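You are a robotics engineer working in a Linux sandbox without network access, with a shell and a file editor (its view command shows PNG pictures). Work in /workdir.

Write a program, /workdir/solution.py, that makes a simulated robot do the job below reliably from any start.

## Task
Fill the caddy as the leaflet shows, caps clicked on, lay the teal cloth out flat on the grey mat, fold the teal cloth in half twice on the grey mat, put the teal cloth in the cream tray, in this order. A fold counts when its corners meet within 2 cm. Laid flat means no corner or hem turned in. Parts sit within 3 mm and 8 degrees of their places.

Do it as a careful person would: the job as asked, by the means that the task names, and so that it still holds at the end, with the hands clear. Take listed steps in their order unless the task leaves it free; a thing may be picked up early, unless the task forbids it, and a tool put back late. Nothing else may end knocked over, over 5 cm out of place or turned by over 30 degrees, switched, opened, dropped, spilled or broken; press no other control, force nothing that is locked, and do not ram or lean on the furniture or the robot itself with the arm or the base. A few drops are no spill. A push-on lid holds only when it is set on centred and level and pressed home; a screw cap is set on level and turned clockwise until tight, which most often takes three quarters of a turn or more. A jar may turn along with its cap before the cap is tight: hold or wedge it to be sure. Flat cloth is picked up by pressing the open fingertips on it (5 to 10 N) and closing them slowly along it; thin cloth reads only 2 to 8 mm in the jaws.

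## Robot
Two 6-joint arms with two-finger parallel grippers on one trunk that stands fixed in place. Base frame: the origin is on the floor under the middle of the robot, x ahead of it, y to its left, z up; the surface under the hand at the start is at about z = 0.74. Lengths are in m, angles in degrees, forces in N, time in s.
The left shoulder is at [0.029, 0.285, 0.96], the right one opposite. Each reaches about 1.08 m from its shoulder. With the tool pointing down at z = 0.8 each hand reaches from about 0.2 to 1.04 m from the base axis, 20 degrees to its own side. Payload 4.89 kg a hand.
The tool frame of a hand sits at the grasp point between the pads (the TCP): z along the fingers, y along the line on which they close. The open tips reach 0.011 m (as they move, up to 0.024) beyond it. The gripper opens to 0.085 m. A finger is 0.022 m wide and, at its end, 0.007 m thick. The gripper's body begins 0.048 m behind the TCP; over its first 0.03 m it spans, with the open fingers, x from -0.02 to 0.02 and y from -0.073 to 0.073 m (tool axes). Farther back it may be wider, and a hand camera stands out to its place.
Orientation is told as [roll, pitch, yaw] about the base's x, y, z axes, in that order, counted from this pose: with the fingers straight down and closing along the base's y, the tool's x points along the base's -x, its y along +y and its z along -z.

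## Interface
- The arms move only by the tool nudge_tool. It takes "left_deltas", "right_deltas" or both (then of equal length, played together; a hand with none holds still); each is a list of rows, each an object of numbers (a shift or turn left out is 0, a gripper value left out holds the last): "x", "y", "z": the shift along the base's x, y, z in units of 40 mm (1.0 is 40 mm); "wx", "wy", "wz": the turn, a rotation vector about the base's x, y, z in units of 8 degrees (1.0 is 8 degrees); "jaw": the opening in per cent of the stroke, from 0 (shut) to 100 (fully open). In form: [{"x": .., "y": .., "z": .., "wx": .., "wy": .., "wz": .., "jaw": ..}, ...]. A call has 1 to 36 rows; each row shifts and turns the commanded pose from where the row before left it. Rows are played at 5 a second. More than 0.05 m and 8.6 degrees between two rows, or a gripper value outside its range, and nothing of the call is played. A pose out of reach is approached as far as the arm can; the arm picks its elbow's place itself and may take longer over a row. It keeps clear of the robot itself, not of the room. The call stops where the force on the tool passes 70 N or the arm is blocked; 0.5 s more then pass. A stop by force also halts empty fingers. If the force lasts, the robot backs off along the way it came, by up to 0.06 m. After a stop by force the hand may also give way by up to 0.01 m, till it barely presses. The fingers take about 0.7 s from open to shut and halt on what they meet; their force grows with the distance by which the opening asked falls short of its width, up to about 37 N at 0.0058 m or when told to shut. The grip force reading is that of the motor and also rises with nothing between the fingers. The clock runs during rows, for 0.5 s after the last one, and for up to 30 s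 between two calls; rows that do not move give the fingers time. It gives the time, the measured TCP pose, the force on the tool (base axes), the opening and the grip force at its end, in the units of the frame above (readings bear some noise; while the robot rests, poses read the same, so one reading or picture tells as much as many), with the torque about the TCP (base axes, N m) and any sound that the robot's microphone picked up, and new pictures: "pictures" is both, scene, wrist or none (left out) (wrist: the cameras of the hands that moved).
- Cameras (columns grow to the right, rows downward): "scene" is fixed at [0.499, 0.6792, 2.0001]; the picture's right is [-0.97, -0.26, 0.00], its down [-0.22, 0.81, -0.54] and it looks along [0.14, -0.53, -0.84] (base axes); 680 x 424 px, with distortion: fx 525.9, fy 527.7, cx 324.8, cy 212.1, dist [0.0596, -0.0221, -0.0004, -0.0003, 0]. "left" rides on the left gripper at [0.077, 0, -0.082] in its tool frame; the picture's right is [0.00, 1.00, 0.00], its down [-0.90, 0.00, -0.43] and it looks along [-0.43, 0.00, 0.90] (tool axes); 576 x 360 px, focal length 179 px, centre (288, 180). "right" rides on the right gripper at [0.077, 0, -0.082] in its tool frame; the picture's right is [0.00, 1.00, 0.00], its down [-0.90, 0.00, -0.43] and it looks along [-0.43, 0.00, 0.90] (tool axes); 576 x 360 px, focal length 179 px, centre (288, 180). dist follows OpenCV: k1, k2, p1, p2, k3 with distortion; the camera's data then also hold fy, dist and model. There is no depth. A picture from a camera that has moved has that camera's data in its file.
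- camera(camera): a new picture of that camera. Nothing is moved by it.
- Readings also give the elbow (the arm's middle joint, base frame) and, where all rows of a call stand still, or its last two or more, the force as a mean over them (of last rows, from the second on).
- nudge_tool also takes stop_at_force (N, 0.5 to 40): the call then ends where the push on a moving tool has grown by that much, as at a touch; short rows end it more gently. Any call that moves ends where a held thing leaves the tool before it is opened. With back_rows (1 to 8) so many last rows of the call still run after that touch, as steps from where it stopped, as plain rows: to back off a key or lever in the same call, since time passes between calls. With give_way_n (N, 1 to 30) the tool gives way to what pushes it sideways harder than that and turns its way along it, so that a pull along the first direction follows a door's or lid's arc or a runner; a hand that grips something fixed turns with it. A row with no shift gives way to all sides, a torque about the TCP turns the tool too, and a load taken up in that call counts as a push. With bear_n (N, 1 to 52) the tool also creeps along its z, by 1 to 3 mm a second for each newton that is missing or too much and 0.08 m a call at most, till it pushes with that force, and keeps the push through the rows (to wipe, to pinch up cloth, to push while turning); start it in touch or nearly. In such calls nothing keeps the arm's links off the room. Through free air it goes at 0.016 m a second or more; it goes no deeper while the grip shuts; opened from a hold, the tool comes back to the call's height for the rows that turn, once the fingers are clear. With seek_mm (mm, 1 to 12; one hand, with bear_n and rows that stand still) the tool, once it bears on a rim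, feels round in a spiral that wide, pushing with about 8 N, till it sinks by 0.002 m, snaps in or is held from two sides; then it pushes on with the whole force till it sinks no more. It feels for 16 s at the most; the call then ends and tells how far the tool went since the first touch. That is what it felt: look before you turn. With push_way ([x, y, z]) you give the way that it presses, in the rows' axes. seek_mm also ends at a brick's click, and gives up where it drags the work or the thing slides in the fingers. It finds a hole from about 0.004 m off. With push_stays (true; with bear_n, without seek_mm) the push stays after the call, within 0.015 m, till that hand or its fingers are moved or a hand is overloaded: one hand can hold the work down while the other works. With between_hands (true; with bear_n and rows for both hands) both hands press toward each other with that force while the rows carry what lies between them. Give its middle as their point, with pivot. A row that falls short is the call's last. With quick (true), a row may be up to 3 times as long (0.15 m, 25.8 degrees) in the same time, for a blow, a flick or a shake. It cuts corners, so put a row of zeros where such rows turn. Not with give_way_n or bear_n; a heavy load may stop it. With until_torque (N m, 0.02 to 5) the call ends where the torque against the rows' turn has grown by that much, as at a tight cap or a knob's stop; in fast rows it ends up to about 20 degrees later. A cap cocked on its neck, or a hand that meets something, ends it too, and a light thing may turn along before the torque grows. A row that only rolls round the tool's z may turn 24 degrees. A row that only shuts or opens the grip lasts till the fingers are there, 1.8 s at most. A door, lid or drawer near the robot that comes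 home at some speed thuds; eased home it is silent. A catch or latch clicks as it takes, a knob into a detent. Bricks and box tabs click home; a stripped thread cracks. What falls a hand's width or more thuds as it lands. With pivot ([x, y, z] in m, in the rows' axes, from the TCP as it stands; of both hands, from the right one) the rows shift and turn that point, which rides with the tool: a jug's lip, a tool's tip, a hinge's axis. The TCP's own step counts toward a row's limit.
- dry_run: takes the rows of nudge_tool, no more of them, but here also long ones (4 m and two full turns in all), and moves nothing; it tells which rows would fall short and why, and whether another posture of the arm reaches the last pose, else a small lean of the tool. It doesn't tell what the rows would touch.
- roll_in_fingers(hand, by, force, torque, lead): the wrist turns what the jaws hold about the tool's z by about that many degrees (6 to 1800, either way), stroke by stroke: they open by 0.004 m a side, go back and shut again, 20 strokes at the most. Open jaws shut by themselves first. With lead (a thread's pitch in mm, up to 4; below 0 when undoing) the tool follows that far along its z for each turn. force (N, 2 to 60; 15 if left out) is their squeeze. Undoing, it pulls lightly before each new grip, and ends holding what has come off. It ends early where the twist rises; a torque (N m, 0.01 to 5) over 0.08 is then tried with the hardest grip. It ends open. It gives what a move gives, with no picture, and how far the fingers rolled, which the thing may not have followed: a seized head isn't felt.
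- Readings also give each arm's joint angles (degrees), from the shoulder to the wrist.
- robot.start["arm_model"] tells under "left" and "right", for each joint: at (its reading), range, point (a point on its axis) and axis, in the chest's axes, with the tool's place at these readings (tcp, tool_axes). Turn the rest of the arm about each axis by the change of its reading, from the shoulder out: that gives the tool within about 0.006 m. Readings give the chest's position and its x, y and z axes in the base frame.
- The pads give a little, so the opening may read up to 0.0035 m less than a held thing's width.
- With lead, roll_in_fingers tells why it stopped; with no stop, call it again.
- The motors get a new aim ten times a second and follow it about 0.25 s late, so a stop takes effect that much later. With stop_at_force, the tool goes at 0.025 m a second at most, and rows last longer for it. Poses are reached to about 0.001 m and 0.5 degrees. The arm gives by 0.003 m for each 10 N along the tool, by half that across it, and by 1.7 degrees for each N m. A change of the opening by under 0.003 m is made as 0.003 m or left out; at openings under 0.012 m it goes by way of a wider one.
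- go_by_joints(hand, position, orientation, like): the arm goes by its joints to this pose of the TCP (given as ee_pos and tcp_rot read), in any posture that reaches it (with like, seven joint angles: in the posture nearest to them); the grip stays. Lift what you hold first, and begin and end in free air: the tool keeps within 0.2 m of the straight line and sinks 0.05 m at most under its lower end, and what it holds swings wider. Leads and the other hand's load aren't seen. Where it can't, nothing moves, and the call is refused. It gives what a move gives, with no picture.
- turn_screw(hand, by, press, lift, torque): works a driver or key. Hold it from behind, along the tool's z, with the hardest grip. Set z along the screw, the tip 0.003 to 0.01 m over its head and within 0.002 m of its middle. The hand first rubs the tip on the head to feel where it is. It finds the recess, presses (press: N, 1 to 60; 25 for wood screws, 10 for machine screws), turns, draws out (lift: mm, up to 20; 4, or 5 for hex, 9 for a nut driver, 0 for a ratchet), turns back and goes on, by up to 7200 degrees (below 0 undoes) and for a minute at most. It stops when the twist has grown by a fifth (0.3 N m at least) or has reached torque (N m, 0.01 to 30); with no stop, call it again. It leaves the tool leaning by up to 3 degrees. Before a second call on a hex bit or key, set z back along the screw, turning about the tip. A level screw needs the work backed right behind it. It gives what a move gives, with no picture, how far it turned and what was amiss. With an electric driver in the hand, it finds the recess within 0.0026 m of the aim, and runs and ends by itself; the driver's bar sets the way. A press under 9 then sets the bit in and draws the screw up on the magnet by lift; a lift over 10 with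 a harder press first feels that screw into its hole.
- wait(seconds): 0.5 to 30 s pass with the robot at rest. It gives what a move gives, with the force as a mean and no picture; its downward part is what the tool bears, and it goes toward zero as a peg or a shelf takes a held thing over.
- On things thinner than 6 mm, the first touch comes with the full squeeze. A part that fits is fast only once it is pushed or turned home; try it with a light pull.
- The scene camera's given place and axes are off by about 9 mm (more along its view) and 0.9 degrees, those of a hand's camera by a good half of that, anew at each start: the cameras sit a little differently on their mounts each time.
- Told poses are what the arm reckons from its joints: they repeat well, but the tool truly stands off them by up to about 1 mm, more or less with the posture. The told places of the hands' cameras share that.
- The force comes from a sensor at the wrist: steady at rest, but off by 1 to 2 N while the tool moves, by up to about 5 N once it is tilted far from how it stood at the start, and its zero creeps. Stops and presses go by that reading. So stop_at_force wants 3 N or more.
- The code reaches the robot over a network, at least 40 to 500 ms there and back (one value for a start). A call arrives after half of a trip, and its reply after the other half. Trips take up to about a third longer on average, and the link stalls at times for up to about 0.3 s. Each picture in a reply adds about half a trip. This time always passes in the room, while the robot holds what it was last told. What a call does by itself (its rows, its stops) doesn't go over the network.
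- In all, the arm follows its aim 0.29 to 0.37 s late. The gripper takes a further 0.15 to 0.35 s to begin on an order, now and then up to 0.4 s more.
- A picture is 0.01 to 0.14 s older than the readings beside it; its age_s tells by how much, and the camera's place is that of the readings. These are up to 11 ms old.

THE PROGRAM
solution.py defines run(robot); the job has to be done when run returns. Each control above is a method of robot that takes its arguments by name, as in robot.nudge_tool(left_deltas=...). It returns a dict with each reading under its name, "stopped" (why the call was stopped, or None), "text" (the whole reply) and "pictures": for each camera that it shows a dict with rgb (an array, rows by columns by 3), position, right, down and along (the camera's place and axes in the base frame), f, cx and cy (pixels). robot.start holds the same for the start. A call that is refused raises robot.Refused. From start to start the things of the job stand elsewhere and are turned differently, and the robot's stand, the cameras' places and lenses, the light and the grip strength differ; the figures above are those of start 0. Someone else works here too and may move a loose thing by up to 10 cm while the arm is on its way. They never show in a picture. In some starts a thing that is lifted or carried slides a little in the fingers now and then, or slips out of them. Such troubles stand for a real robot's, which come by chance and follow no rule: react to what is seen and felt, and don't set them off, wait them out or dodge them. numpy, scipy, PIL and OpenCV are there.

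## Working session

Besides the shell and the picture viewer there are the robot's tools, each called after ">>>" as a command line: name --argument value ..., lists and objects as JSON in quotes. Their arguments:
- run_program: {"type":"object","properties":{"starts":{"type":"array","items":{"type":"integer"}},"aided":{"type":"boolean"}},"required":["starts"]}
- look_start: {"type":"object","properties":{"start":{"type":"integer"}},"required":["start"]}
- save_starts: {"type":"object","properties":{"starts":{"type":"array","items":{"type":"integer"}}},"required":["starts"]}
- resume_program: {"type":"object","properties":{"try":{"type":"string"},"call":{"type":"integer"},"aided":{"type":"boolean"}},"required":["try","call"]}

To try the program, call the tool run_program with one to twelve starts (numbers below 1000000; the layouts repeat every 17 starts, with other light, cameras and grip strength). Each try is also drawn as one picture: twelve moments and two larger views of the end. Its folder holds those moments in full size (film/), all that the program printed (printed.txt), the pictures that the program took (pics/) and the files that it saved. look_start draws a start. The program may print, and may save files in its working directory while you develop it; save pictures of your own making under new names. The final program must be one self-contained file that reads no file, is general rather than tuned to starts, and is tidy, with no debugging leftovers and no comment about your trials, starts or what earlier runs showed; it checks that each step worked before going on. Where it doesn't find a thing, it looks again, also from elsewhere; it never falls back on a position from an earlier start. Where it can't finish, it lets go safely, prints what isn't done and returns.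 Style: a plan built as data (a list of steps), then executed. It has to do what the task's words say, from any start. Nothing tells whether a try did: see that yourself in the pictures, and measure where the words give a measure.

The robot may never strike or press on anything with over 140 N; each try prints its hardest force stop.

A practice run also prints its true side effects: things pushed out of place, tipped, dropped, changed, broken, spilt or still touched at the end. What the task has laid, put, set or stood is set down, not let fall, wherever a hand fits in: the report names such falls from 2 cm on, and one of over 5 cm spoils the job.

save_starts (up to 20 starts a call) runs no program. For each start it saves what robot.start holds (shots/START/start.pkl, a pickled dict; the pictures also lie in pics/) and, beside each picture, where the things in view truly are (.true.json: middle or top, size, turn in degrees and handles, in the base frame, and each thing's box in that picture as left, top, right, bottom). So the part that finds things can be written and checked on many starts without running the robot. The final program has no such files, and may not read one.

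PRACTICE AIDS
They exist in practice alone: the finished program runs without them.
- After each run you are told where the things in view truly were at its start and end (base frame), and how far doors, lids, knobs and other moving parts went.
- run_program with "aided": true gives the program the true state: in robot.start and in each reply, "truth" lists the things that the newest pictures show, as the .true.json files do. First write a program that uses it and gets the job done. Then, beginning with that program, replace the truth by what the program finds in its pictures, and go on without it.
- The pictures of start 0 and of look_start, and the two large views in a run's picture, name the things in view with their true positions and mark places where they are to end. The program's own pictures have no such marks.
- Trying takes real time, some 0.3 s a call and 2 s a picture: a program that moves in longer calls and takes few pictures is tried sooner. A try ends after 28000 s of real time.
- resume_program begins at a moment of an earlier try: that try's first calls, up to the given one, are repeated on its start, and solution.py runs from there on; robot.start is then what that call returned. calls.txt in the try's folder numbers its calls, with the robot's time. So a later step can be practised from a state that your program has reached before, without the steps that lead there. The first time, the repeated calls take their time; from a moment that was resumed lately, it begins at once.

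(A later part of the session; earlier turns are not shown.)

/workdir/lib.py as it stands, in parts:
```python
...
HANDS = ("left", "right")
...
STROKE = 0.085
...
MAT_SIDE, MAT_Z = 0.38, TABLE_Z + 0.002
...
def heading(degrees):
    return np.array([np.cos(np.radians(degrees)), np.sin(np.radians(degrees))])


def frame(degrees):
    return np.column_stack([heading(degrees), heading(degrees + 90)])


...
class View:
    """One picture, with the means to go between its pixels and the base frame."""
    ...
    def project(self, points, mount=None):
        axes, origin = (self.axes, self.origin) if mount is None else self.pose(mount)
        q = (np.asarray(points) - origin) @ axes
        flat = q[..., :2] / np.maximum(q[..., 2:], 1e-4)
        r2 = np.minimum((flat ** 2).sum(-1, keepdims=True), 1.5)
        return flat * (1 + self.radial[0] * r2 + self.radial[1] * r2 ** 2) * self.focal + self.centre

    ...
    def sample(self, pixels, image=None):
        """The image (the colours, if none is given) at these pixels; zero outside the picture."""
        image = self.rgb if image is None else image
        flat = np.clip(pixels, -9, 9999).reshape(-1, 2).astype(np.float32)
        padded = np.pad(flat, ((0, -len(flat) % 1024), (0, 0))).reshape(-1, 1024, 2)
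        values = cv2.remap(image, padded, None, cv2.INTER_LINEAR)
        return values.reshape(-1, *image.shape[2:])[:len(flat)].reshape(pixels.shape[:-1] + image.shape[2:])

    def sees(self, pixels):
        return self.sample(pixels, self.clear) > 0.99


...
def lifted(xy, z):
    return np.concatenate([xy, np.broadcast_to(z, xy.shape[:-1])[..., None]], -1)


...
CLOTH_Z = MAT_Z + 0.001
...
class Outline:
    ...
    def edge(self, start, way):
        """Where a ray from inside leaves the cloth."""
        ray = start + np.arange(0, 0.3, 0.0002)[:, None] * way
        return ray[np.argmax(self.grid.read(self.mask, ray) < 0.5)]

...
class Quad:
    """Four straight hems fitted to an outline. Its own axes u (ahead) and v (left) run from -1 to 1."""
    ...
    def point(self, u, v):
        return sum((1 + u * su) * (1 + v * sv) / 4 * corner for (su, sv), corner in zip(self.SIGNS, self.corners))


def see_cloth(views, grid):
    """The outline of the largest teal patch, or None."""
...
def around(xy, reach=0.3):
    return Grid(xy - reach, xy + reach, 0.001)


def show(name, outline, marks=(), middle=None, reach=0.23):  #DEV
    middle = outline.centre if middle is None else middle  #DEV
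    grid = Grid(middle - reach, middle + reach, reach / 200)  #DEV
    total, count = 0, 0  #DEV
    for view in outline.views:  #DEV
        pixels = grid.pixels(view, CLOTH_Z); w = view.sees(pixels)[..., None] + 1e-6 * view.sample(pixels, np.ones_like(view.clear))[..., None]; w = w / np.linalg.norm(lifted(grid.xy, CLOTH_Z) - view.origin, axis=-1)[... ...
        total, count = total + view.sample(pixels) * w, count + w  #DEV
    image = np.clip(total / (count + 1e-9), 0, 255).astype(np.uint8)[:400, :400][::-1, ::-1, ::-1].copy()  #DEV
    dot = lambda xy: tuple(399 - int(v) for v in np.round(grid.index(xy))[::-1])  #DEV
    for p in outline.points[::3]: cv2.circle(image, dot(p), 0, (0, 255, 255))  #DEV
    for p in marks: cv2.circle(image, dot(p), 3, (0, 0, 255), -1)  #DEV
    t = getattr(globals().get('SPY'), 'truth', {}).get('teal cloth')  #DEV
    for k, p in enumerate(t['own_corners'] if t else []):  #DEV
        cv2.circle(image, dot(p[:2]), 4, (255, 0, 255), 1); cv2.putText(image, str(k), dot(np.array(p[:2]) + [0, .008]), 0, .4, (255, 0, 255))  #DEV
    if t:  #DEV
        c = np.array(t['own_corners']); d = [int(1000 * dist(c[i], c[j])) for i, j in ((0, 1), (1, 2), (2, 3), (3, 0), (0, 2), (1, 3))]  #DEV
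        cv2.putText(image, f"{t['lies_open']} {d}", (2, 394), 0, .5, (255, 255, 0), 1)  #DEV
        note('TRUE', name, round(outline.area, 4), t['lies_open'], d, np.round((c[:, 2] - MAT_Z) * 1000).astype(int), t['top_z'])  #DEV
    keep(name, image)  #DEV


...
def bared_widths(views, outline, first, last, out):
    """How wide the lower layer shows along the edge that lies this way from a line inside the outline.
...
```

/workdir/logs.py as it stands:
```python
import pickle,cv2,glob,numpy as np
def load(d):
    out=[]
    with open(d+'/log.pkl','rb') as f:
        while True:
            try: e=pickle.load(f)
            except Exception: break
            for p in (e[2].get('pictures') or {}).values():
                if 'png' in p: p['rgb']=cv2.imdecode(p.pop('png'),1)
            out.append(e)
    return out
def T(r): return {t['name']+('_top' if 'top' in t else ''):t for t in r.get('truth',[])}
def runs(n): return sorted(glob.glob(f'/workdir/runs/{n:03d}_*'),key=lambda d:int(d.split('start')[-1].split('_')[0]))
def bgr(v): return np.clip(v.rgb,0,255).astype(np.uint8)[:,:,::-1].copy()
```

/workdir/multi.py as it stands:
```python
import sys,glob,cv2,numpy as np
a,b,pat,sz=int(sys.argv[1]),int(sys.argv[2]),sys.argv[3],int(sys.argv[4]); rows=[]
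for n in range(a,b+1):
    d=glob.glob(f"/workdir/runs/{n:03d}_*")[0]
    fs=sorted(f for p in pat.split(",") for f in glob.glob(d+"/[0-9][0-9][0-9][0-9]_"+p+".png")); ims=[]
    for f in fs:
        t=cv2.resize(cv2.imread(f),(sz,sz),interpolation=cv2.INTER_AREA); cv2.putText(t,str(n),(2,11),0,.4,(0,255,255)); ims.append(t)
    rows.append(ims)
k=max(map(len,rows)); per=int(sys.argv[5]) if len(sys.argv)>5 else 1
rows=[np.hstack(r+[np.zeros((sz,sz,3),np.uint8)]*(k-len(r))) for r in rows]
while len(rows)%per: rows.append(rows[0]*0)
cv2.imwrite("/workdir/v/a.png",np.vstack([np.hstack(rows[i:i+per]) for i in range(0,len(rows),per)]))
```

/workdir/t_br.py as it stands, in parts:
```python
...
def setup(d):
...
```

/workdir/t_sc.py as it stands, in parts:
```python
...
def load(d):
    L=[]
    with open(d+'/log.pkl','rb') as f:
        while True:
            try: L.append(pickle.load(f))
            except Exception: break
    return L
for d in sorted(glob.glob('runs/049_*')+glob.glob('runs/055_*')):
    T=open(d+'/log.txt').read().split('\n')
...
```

>>> resume_program --try "runs/055_start100" --call 197 --aided true

```text
start 100: the program ran to its end; ended at 380 s after 21 calls; force stops 0; side effects: sc alcohol on the floor; picture: runs/066_start100/film.png
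truly, at the start (base frame, m): screen spray bottle middle [0.516, -0.259, 0.782], turned 153.0 degrees; alcohol bottle middle [0.475, -0.084, 0.777], turned 68.0 degrees; lens polish bottle middle [0.594, -0.261, 0.773], turned -44.0 degrees; swab tube middle [0.649, -0.192, 0.767], turned 93.0 degrees; air blower middle [0.717, -0.451, 0.781], turned -179.0 degrees; lens brush middle [0.558, -0.411, 0.775], turned -10.0 degrees; cleaning putty pot middle [0.575, -0.472, 0.761], turned 35.0 degrees; blue bottle cap middle [0.665, -0.3, 0.75], turned 0.0 degrees; red bottle cap middle [0.572, -0.205, 0.75], turned -3.0 degrees; green bottle cap middle [0.584, -0.162, 0.75], turned -105.0 degrees; teal cloth middle [0.571, 0.354, 0.757], its own corners [[0.522, 0.441, 0.771], [0.562, 0.385, 0.741], [0.692, 0.29, 0.747], [0.561, 0.446, 0.745]], 28% lying open; grey mat top [0.683, 0.065, 0.742], turned -90.0 degrees; cream tray top [0.846, 0.427, 0.744], turned -86.0 degrees; cleaning caddy middle [0.766, -0.275, 0.75], turned -90.0 degrees; cream tray middle [0.846, 0.427, 0.751], turned -86.0 degrees
truly, at the end (base frame, m): screen spray bottle middle [0.516, -0.259, 0.782], turned 153.0 degrees; alcohol bottle middle [0.329, -0.094, 0.015], turned 90.0 degrees; lens polish bottle middle [0.594, -0.261, 0.773], turned -44.0 degrees; swab tube middle [0.649, -0.192, 0.767], turned 93.0 degrees; air blower middle [0.717, -0.451, 0.781], turned -179.0 degrees; lens brush middle [0.558, -0.411, 0.775], turned -10.0 degrees; cleaning putty pot middle [0.575, -0.472, 0.761], turned 35.0 degrees; blue bottle cap middle [0.665, -0.3, 0.75], turned 0.0 degrees; red bottle cap middle [0.572, -0.205, 0.75], turned -3.0 degrees; green bottle cap middle [0.584, -0.162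, 0.75], turned -105.0 degrees; teal cloth middle [0.804, 0.405, 0.752], its own corners [[0.889, 0.362, 0.752], [0.883, 0.345, 0.747], [0.89, 0.348, 0.745], [0.878, 0.361, 0.745]], 26% lying open; grey mat top [0.683, 0.065, 0.742], turned -90.0 degrees; cream tray top [0.846, 0.427, 0.744], turned -86.0 degrees; cream tray middle [0.846, 0.427, 0.751], turned -86.0 degrees; cleaning caddy middle [0.766, -0.275, 0.75], turned -90.0 degrees
mat   10   3  1 |  -2  -7  1 |  -5   2  3 |  -3   3  8 s16
h 0.4 0.4 gap 2.9
pin    9   4  1 |  -4  -5  1 |  -7   4  3 |   2  -2  9 s16
tow    7   5  1 |  -5  -5  1 |  -9   4  3 |   7  -4  8 s18
tray   9   5  3 |  -7  -3  3 |  -8   4  5 |   7  -6 10 s19
real 150
```

```bash
cd /workdir && python3 multi.py 64 66 sc,tray 300
```

```text
(no output)
```

View /workdir/v/a.png

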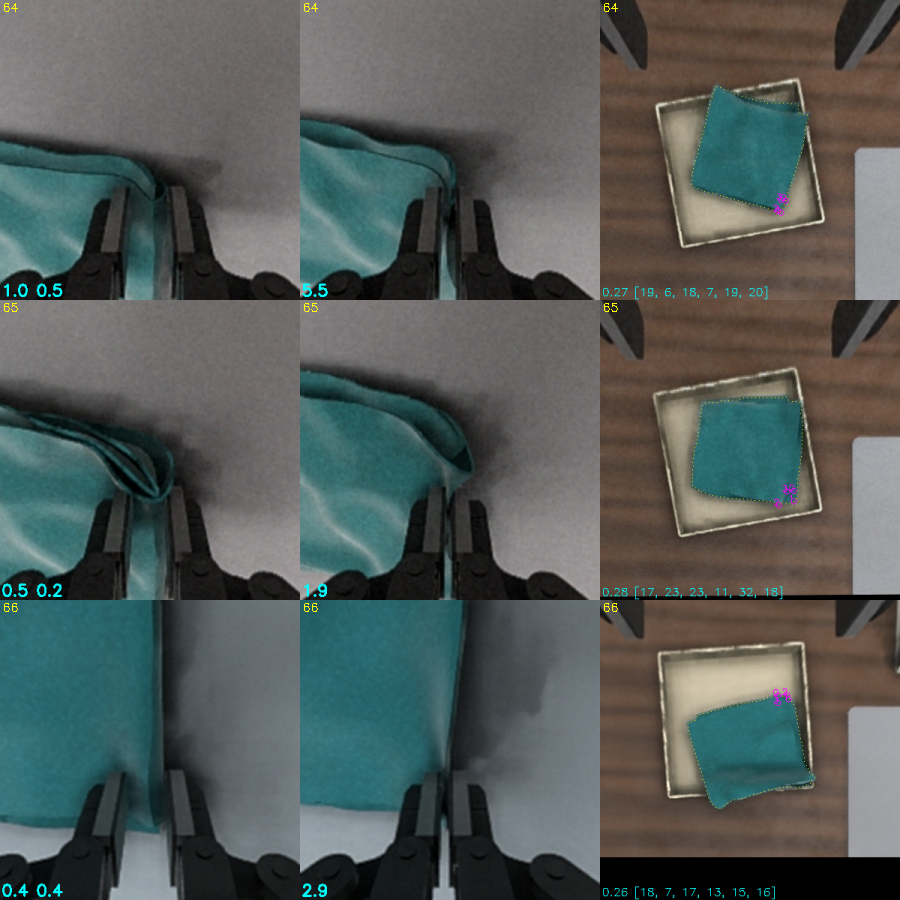

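```bash
cd /workdir && for d in runs/05[6-9]_* runs/06*; do echo $d $(stat -c %y $d/log.txt | cut -c12-19); done; python3 - <<'E'
import glob,re
seen={}
for f in glob.glob('/workdir/shots/*/pics/*scene*.true.json')+glob.glob('/workdir/shots/*/*scene*.true.json'):
    import json; t=json.load(open(f)); t=t if isinstance(t,list) else t.get('things',t)
    s=int(re.search(r'shots/(\d+)',f).group(1))
    d={x['name']:x for x in t if 'top' in x}
    if 'cream tray' in d and 'grey mat' in d: seen[s%17]=(d['grey mat']['top'][:2],d['cream tray']['top'][:2],d['cream tray']['yaw']+90)
for k in sorted(seen): print(k,seen[k])
E
```

```text
runs/056_start100 13:00:01
runs/057_start100 13:03:38
runs/058_start100 13:07:06
runs/059_start100 13:10:39
runs/060_start100 13:14:26
runs/061_start100 13:17:34
runs/062_start96 13:49:36
runs/063_start96 13:54:17
runs/064_start96 14:00:33
runs/065_start96 14:05:12
runs/066_start100 14:09:03
0 ([0.783, -0.035], [0.931, 0.306], -5.0)
1 ([0.883, -0.085], [1.049, 0.277], -12.0)
2 ([0.833, 0.065], [0.995, 0.4], -8.0)
3 ([0.833, -0.035], [1.031, 0.293], 1.0)
4 ([0.733, 0.015], [0.863, 0.361], 1.0)
5 ([0.833, -0.035], [1.012, 0.296], 7.0)
6 ([0.833, 0.015], [0.978, 0.346], -10.0)
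7 ([0.733, 0.065], [0.875, 0.391], 4.0)
8 ([0.833, 0.015], [0.995, 0.37], -1.0)
9 ([0.783, 0.065], [0.999, 0.407], -26.0)
10 ([0.733, 0.065], [0.98, 0.382], -15.0)
11 ([0.783, -0.035], [0.943, 0.332], 10.0)
12 ([0.783, 0.065], [0.974, 0.402], -17.0)
13 ([0.783, 0.015], [0.915, 0.338], -1.0)
14 ([0.733, 0.065], [0.879, 0.39], 2.0)
15 ([0.683, 0.065], [0.846, 0.427], 4.0)
16 ([0.483, 0.015], [0.646, 0.337], -17.0)
```

```bash
cd /workdir && cat t_br.py; ls -la /tmp/*.pkl; nproc
```

```text
import logs,cv2,numpy as np,lib
from lib import *
def setup(d):
    L=logs.load(d)
    class Fake:
        start=L[0][2]; n=0
        def __getattr__(s,name):
            def call(**k):
                s.n+=1; return L[s.n][2]
            return call
    lib.note=lambda *a:None
    place=Workplace(Fake()); get_bearings(place); return L,place
def view_of(L,place,i,h='right'):
    r=L[i][2]; j=i
    while h+'_finger_gap' not in L[j][2]: j-=1
    return View(r['pictures'][h],place.rig.cameras[h],L[j][2][h+'_finger_gap'])
if __name__=='__main__':
  ims=[]
  for s,idx in ((23,(220,222,218)),(24,(220,222,224,226))):
    L,place=setup(f'runs/042_start{s}'); thing=TOOLS[3]
    for i in range(16,len(L)):
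        r=L[i][2]
        if not r.get('pictures') or 'lens brush' not in logs.T(r): continue
        v=view_of(L,place,i); foot=at(logs.T(r)['lens brush']['centre'],TABLE_Z)
        d=dist(foot,v.origin)
        if d>.3 or len(ims)>=(5 if s==23 else 10) or i%3: continue
        u,w=v.project(foot+.035*UP).astype(int)
        if not(30<u<540 and 30<w<330): continue
        im=cv2.resize(logs.bgr(v)[w-30:w+30,u-30:u+30],(240,240),interpolation=cv2.INTER_CUBIC)
        for z,rad in ((0,11),(39,11),(42,9),(62,10),(69,8)):
            pts=np.array([foot+at(heading(a)*rad/1000,z/1000) for a in range(0,360,20)])
            for p in (v.project(pts)-[u-30,w-30]+.5)*4: cv2.circle(im,tuple(p.astype(int)),1,(0,255,255))
        ims.append(im)
  while len(ims)<10: ims.append(ims[0]*0)
  cv2.imwrite('v/a.png',np.vstack([np.hstack(ims[:5]),np.hstack(ims[5:10])]))
-rw-r--r-- 1 agent agent 882651029 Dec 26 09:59 /tmp/curl.pkl
2
```

```bash
cd /workdir && rm /tmp/curl.pkl; cat > t_seam0.py <<'E'
import glob,pickle,re,logs,lib
from t_br import *
out=[]
for d in sorted(glob.glob('runs/049_*')+glob.glob('runs/050_*')+glob.glob('runs/055_*')):
    T=[l.split() for l in open(d+'/log.txt') if re.match(r'# \d+ strip',l)]
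    if not T: continue
    L,place=setup(d)
    for w in T:
        n=int(w[1]); yaw=float(re.search(r'\] (-?[\d.]+) bared',' '.join(w)).group(1))
        pics=[(h,L[n-1+k][2]['pictures'][h],place.rig.cameras[h]) for k,h in enumerate(HANDS)]
        for _,p,_ in pics: p['rgb']=np.asarray(p['rgb'],np.uint8)
        c=np.array((logs.T(L[n][2]).get('teal cloth') or logs.T(L[n-1][2])['teal cloth'])['own_corners'])
        out.append((d[5:].replace('_start',':'),n,yaw,pics,c))
pickle.dump(out,open('/tmp/seam.pkl','wb')); print(len(out))
E
time python3 t_seam0.py
```

```text
110
real	0m59.500s
user	0m47.924s
sys	0m2.308s
```

```bash
cd /workdir && cat > t_seam1.py <<'E'
import pickle,lib
from lib import *
rows=[]
for name,n,yaw,pics,c in pickle.load(open('/tmp/seam.pkl','rb')):
    views=[View(p,cam,STROKE) for h,p,cam in pics]
    out=heading(yaw); mid=c[:,:2].mean(0)-.07*out
    o=see_cloth(views,around(mid,.25)); q=Quad(o,yaw); out=heading(q.yaw)
    steps=np.arange(0.0,0.045,0.0005); first,last=q.point(0.3,0.9),q.point(0.3,-0.9)
    edges=np.array([o.edge(xy,out) for xy in np.linspace(first,last,130)]); edges=ndimage.gaussian_filter1d(edges,1.5,axis=0,mode='nearest')
    G=[];W=[]
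    for view in views:
        px=view.project(lifted(edges[:,None]-(np.arange(-.003,.048,.0005)[:,None])*out,CLOTH_Z))
        G.append(view.sample(px)); W.append(view.sees(px)/np.linalg.norm(lifted(edges,CLOTH_Z)-view.origin,axis=1)[:,None]**4)
    loc=(c[:,:2]-q.centre)@frame(q.yaw); t=[]
    for sg in (1,-1):
        k=np.flatnonzero(loc[:,1]*sg>0)
        if len(k)!=2: t.append((np.nan,)*3); continue
        lo,up=sorted(k,key=lambda i:c[i,2]); t.append((loc[lo,0]-loc[up,0],c[up,2]-MAT_Z,c[lo,2]-MAT_Z))
    rows.append(dict(name=name,n=n,G=np.array(G),W=np.array(W),t=np.array(t)*1000,length=q.length,sides=q.sides,old=bared_widths(views,o,first,last,out)))
pickle.dump(rows,open('/tmp/seam1.pkl','wb'))
E
python3 t_seam1.py; cat > t_seam2.py <<'E'
import pickle,sys
from lib import *
R=pickle.load(open('/tmp/seam1.pkl','rb')); ims=[]
for r in R:
    if r['name'] not in sys.argv[1:]: continue
    g=(r['G'][...,1]*r['W']).sum(0)/(r['W'].sum(0)+1e-9); g=np.log(g+1); g=g-np.median(g[:,10:60],1,keepdims=True)
    im=cv2.cvtColor(cv2.resize(np.clip(150+400*g,0,255).astype(np.uint8).T[:66],(390,132),interpolation=cv2.INTER_CUBIC),cv2.COLOR_GRAY2BGR)
    for k,s in enumerate(r['old']):
        if k%3==0: cv2.circle(im,(int(k*390/len(r['old'])),int((s+.003)/.0005*2)),0,(0,0,255),-1)
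    for x,t in zip((4,385),r['t']):
        if np.isfinite(t[0]): cv2.circle(im,(x,int((t[0]+3)*4)),3,(0,255,0),-1)
    cv2.putText(im,f"{r['name']} {r['n']} z{r['t'][:,1].round()} L{r['length']*1000:.0f}",(2,128),0,.45,(0,255,255)); ims.append(np.pad(im,((0,3),(0,3),(0,0))))
while len(ims)%4: ims.append(ims[0]*0)
cv2.imwrite('v/a.png',np.vstack([np.hstack(ims[i:i+4]) for i in range(0,len(ims),4)]))
E
python3 t_seam2.py 055:95 055:105 049:78 050:85 050:90 055:100
```

```text
(no output)
```

View /workdir/v/a.png

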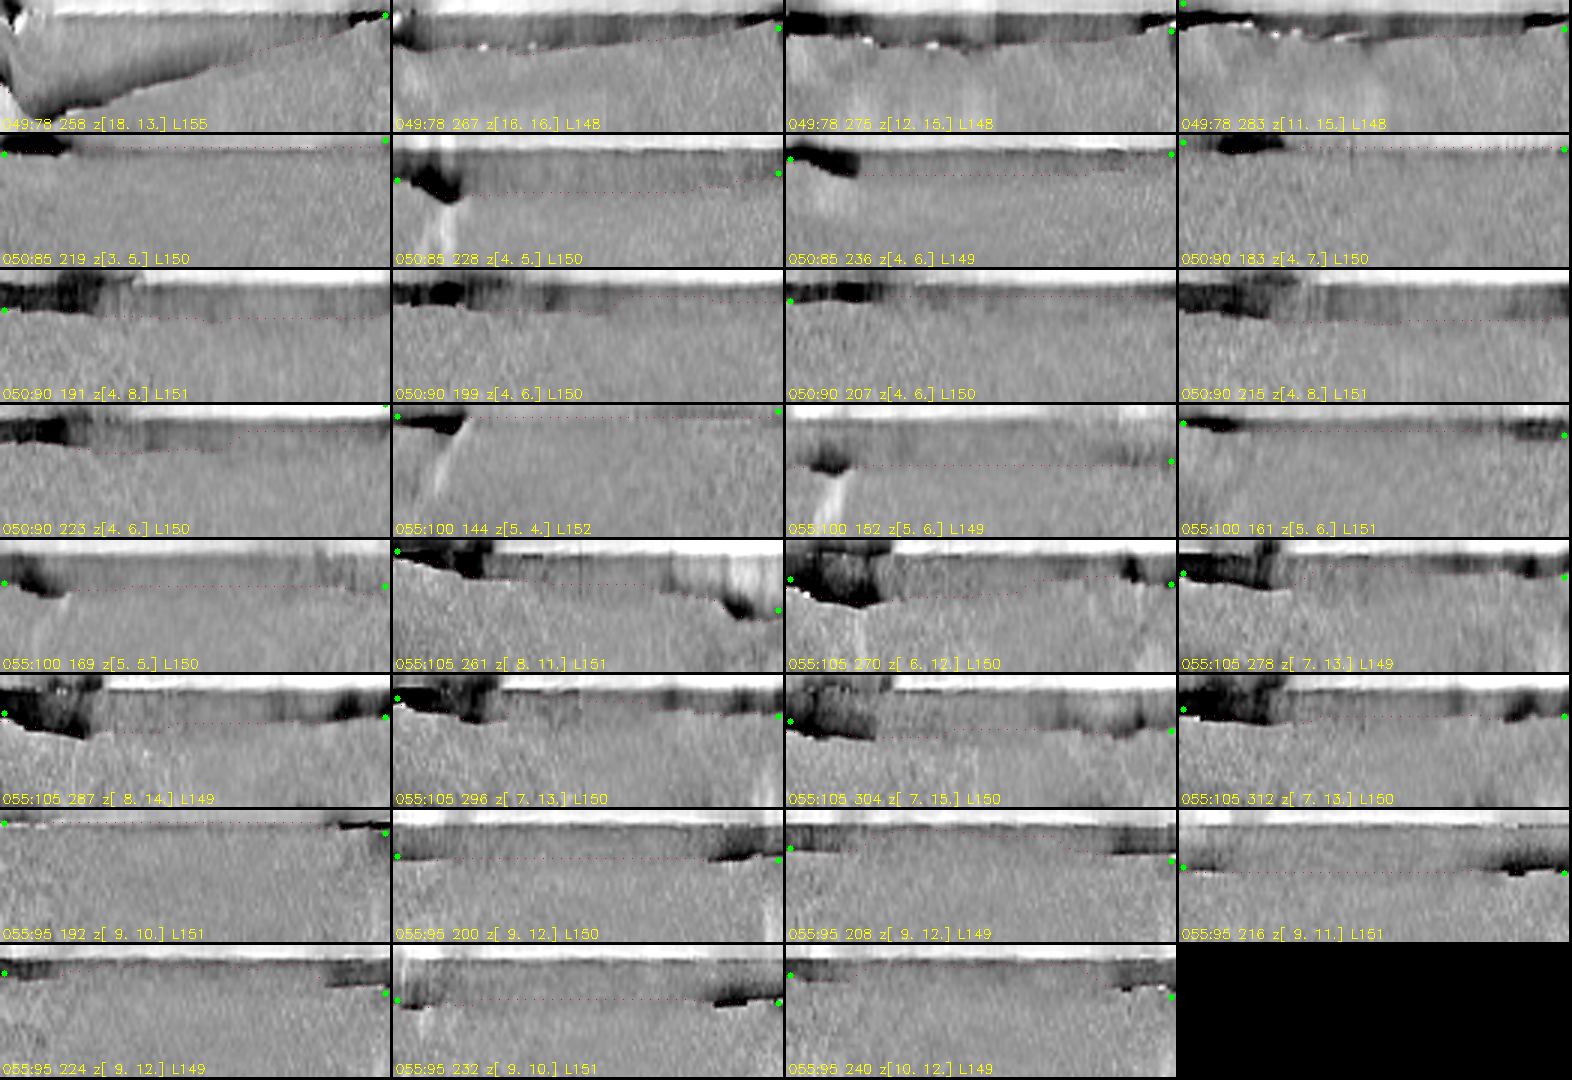

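```bash
cd /workdir && wc -l dev/*.py && cat dev/j_fold.py
```

```text
   115 dev/a_geom.py
   242 dev/b_view.py
   120 dev/c_rig.py
   223 dev/d_parts.py
    66 dev/devlog.py
    18 dev/e1.py
    23 dev/e2.py
    83 dev/e_room.py
   382 dev/f_caddy.py
   127 dev/g_cloth.py
   156 dev/h_handle.py
   309 dev/i_spread.py
   194 dev/j_fold.py
    80 dev/k_tray.py
    56 dev/lib0.py
    20 dev/x_all.py
    56 dev/x_c1.py
    24 dev/x_c2.py
    28 dev/x_c3.py
    36 dev/x_c4.py
    22 dev/x_c5.py
    15 dev/x_c6.py
    10 dev/x_c7.py
     9 dev/x_caddy.py
    18 dev/x_cal.py
    28 dev/x_d1.py
    27 dev/x_f1.py
    16 dev/x_f2.py
    13 dev/x_f3.py
     5 dev/x_f4.py
     5 dev/x_f5.py
     4 dev/x_f6.py
    58 dev/x_g1.py
    14 dev/x_g2.py
    63 dev/x_h1.py
    38 dev/x_h2.py
    31 dev/x_i1.py
    29 dev/x_i2.py
    52 dev/x_j1.py
    11 dev/x_p1.py
    20 dev/x_s1.py
     9 dev/x_s2.py
    92 dev/x_util.py
  2947 total
# ---------------------------------------------------------------- folding the cloth

SPLAY = 30
TURN = 72
RUN_UP = 0.19
BARED = 0.007
SPRING_BACK = np.array([0.0025, 0.001])
INSIDE_HEM, INSIDE_FOLD = 0.0115, 0.003
TWO_LAYERS = (0.0024, 0.0065)


def facing(angle, splayed=None, tilt=0.0):
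    """Tool axes for two hands that hold a fold between them: cameras outward, fingers closing across the fold.

    A splayed hand leans outward, to make room for the other one."""
    left = heading(angle + 90)
    return {hand: turn(at(left, 0) * -tilt) @ down(angle - 90 * SIDE[hand], -SIDE[hand] * SPLAY * (hand == splayed) * left)
            for hand in HANDS}


def fold_grips(place, spots, splayed=None):
    """Brings both hands over the line between two spots, and gives their grips there."""
    angle = bearing(spots["left"] - spots["right"]) - 90
    place.fly(LOW_TRAVEL_Z, **abreast(place, sum(spots.values()) / 2, angle, 0.26, 0.11, facing(angle, splayed)))
    return {hand: (spots[hand], axes) for hand, axes in facing(angle, splayed).items()}


def hang_doubled(place, spots, goal, angle, splayed=None):
    """Lifts the cloth that is pinched at two spots, and takes it to over the goal, facing this way."""
    middle, width = sum(spots.values()) / 2, dist(*spots.values())
    first = bearing(spots["left"] - spots["right"]) - 90
    carry(place, *(abreast(place, middle + share * (goal - middle), first + share * (angle - first), width, height,
                           facing(first + share * (angle - first), splayed))
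                   for share, height in ((0.0, 0.165), (0.5, 0.16), (1.0, 0.16))), step=0.02, still=1)


def lay_doubled(place, width, end, angle, trailing, splayed=None):
    """Lays down what hangs doubled, with its fold at the end given: ahead of that if trailing is 1, behind it if -1."""
    low, tilt = (0.013, 15) if splayed else (0.008, 30)
    way_down = ((RUN_UP, 0.14, 0), (0.125, 0.105, 0), (0.035, 0.03, tilt - 10), (0.02, low, tilt), (0.0, low, tilt))
    stations = [abreast(place, end + trailing * away * heading(angle), angle, width, height,
                        facing(angle, splayed, trailing * lean)) for away, height, lean in way_down]
    sweep(place, stations[:3], step=0.015)
    sweep(place, stations[3:], step=0.008, still=1)
    release(place, *HANDS, gap=0.026)


def bared_widths(views, outline, first, last, out):
    """How wide the lower layer shows along the edge that lies this way from a line inside the outline.

    The upper layer's hem is traced as a smooth line by the shade that it casts here and there."""
    steps = np.arange(0.0, 0.025, 0.0005)
    edges = np.array([outline.edge(xy, out) for xy in np.linspace(first, last, int(dist(first, last) / 0.002))])
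    edges = ndimage.gaussian_filter1d(edges, 1.5, axis=0, mode="nearest")
    contrast, weights = 0.0, 1e-9
    for view in views:
        inner, outer = (view.project(lifted(edges[:, None] - (steps[:, None] + s) * out, CLOTH_Z)) for s in (0.001, -0.001))
        weight = view.sees(inner) / np.linalg.norm(lifted(edges, CLOTH_Z) - view.origin, axis=1)[:, None] ** 4
        contrast = contrast + weight * np.log((view.sample(inner)[..., 1] + 1) / (view.sample(outer)[..., 1] + 1))
        weights = weights + weight
    contrast = ndimage.uniform_filter1d(contrast / weights, 3, axis=0)
    score = np.clip(contrast - np.where(steps < 0.0035, 0.06, 0.035), 0, 0.2) - 0.3 * steps + 0.008 * (steps == 0)
    bend = 0.03 * ((steps[:, None] - steps) / 0.0005) ** 2
    totals = [score[0]]
    for row in score[1:]:
        totals.append(row + (totals[-1] - bend).max(1))
    line = [np.argmax(totals[-1])]
    for total in totals[-2::-1]:
        line.append(np.argmax(total - bend[line[-1]]))
    return steps[line[::-1]]


def look_along(place, xy, angle):
    """Views of both hands from close by, in which a line through this point, across the way they face, is not hidden."""
    poses = abreast(place, xy, angle, 0.23, 0.085, facing(angle))
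    place.fly(0.84, 2, **{hand: pose._replace(gap=STROKE) for hand, pose in poses.items()})
    views = [place.rig.look(hand) for hand in HANDS]
    outline = see_cloth(views, around(xy))
    if outline is None or outline.depth(xy)[0] < 0:
        raise Lost("the cloth isn't where it was laid")
    return views, outline


def middle_of_edge(outline, quad, way):
    return quad.centre + way * np.mean([(outline.edge(quad.point(0, v), way) - quad.centre) @ way
                                        for v in np.linspace(-0.15, 0.15, 7)])


class Strip:
    """The cloth folded once, its open edge ahead, and how far its lower layer shows there and at the two ends."""

    def __init__(self, place, centre, angle):
        views, outline = look_along(place, centre + 0.05 * heading(angle), angle)
        self.quad = quad = Quad(outline, angle)
        if not -0.005 < quad.length - CLOTH_SIDE / 2 < 0.02 or abs(quad.width - CLOTH_SIDE) > 0.03:
            raise Lost("the first fold is askew")
        out, left = heading(quad.yaw), heading(quad.yaw + 90)

        stretches = np.array_split(bared_widths(views, outline, quad.point(0.3, 0.9), quad.point(0.3, -0.9), out), 5)
        self.bared = dict(left=stretches[0].mean(), right=stretches[-1].mean())
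        self.seam = min(stretches[2].mean(), stretches[2].mean() / 2 + sum(self.bared.values()) / 4)
        self.ends = {hand: bared_widths(views, outline, quad.point(0.8, 0.6 * SIDE[hand]), quad.point(0.0, 0.6 * SIDE[hand]),
                                        SIDE[hand] * left)[:8].mean() for hand in HANDS}
        self.hem = middle_of_edge(outline, quad, out)
        self.fold = middle_of_edge(outline, quad, -out)  #DEV
        note('strip', quad.sides, round(quad.yaw, 1), 'bared', np.array([self.bared['left'], stretches[2].mean(), self.bared['right']]) * 1000, 'ends', np.array([*self.ends.values()]) * 1000)  #DEV
        show('bare', outline, [self.hem, self.fold], place.spot(-.02, 0), 0.2); errors(quad.yaw)  #DEV

    def slides(self):
        """How each hand is to slide the upper layer, ahead and left, for an even seam to show."""
        middle = (self.seam if self.seam > 0.0015 else -0.001) - BARED
        askew = np.clip(0.45 * (self.bared["left"] - self.bared["right"]), -0.01, 0.01)
        left = (self.ends["left"] - self.ends["right"]) / (1 + (min(self.ends.values()) > 0.002))
        return {hand: np.array([middle + SIDE[hand] * askew, left]) for hand in HANDS}


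def slide_layer(place, angle, spots, slides):
    """Presses on the upper layer and slides it, ahead and left, by a little more than it springs back."""
    rig = place.rig
    press_on(place, {hand: (xy, facing(angle)[hand]) for hand, xy in spots.items()}, 0.06, 7)
    rig.move(0.003, 2, dict(bear_n=7, push_way=DOWNWARD),
             **{hand: Pose(rig.position(hand) + at(frame(angle) @ (slide + np.clip(slide, -SPRING_BACK, SPRING_BACK)), 0))
                for hand, slide in slides.items()})
    rise(place, spots, 0.03)


def fold_turn(place):
    """How the first fold is turned, so that the hand that is nearer to the mat has the farther way."""
    return place.mat.yaw + (TURN if place.mat.centre[1] < 0.03 else -TURN)


def opener(place):
    """The hand on whose side the open edge lies after the first fold."""
    return "left" if fold_turn(place) > place.mat.yaw else "right"


def strip_spot(place):
    """Where the cloth is to lie after the first fold: on a far mat, toward the left hand, which has to reach round it."""
    return place.spot(-0.018, np.clip(place.mat.centre[0] - 0.83, 0.0, 0.05) * (opener(place) == "left"))


def fold_once(place):
    flat = Quad(overview(place), place.mat.yaw)
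    spots = {hand: flat.point(0.03, SIDE[hand] * (1 - 0.04 / flat.width)) for hand in HANDS}
    angle = fold_turn(place)
    end = strip_spot(place) - CLOTH_SIDE / 4 * heading(angle)
    pinch_both(place, fold_grips(place, spots), 0.04)
    hang_doubled(place, spots, end + RUN_UP * heading(angle), angle)
    lay_doubled(place, dist(*spots.values()), end, angle, 1)


def line_up_layers(place):
    """Slides the upper layer square on the lower one. A seam of that stays bare, since a pinch takes only the layers
    that the finger tips lie on."""
    strip = Strip(place, strip_spot(place), fold_turn(place))
    for count in range(6):
        slides, quad = strip.slides(), strip.quad
        if -0.001 < strip.seam - BARED < 0.002 and (count > 2 or np.abs([*slides.values()]).max() < 0.003):
            return strip
        note('slides', slides)  #DEV
        spots = {hand: quad.point(0.2, 0) + SIDE[hand] * 0.1 * heading(quad.yaw + 90) for hand in HANDS}
        slide_layer(place, quad.yaw, spots, slides)
        strip = Strip(place, quad.centre, quad.yaw)
    raise Lost("the layers don't slide on each other")


def fold_again(place):
    strip = line_up_layers(place)
    quad, splayed, angle = strip.quad, opener(place), place.mat.yaw
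    out = heading(quad.yaw)
    fold = middle_of_edge(look_along(place, quad.centre - 0.05 * out, quad.yaw)[1], quad, -out)
    note('foldedge', round(1000 * (fold - strip.fold) @ out, 1), round(1000 * dist(fold, strip.hem), 1))  #DEV
    spots = {hand: strip.hem - INSIDE_HEM * out if hand == splayed else fold + INSIDE_FOLD * out for hand in HANDS}
    end = place.spot(np.clip(0.87 - place.mat.centre[0], 0.0, 0.04), 0.0)
    if len(pinch(place, fold_grips(place, spots, splayed), 0.046)) < 2:
        raise Lost("the doubled cloth can't be pinched up")
    wide(place, 'f2')  #DEV
    hang_doubled(place, spots, end - RUN_UP * heading(angle), angle, splayed)
    wide(place, 'f2'); errors(angle); note('HANG', place.rig.gap(splayed), place.rig.gap(OTHER[splayed]), np.round(1000 * (truth()[:, :2] - tips_of(place.rig, splayed)[:2]) @ frame(angle)).astype(int).tolist())  #DEV
    lay_doubled(place, dist(*spots.values()), end, angle, -1, splayed)
    folded_twice(place)


def folded_twice(place):
    """The outline and the edges of the cloth, if it lies there as a square of half its side."""
    outline = overview(place)
    quad = Quad(outline, place.mat.yaw)
    note('quad', quad.sides, round(quad.ragged, 4), quad.lacks, round(quad.skew, 1), round(quad.yaw), quad.centre - place.mat.centre)  #DEV
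    show('fold2', outline, quad.corners, None, 0.12); errors(place.mat.yaw)  #DEV
    if np.abs(quad.sides - CLOTH_SIDE / 2).max() > 0.025:
        raise Lost("the second fold is askew")
    return outline, quad
```

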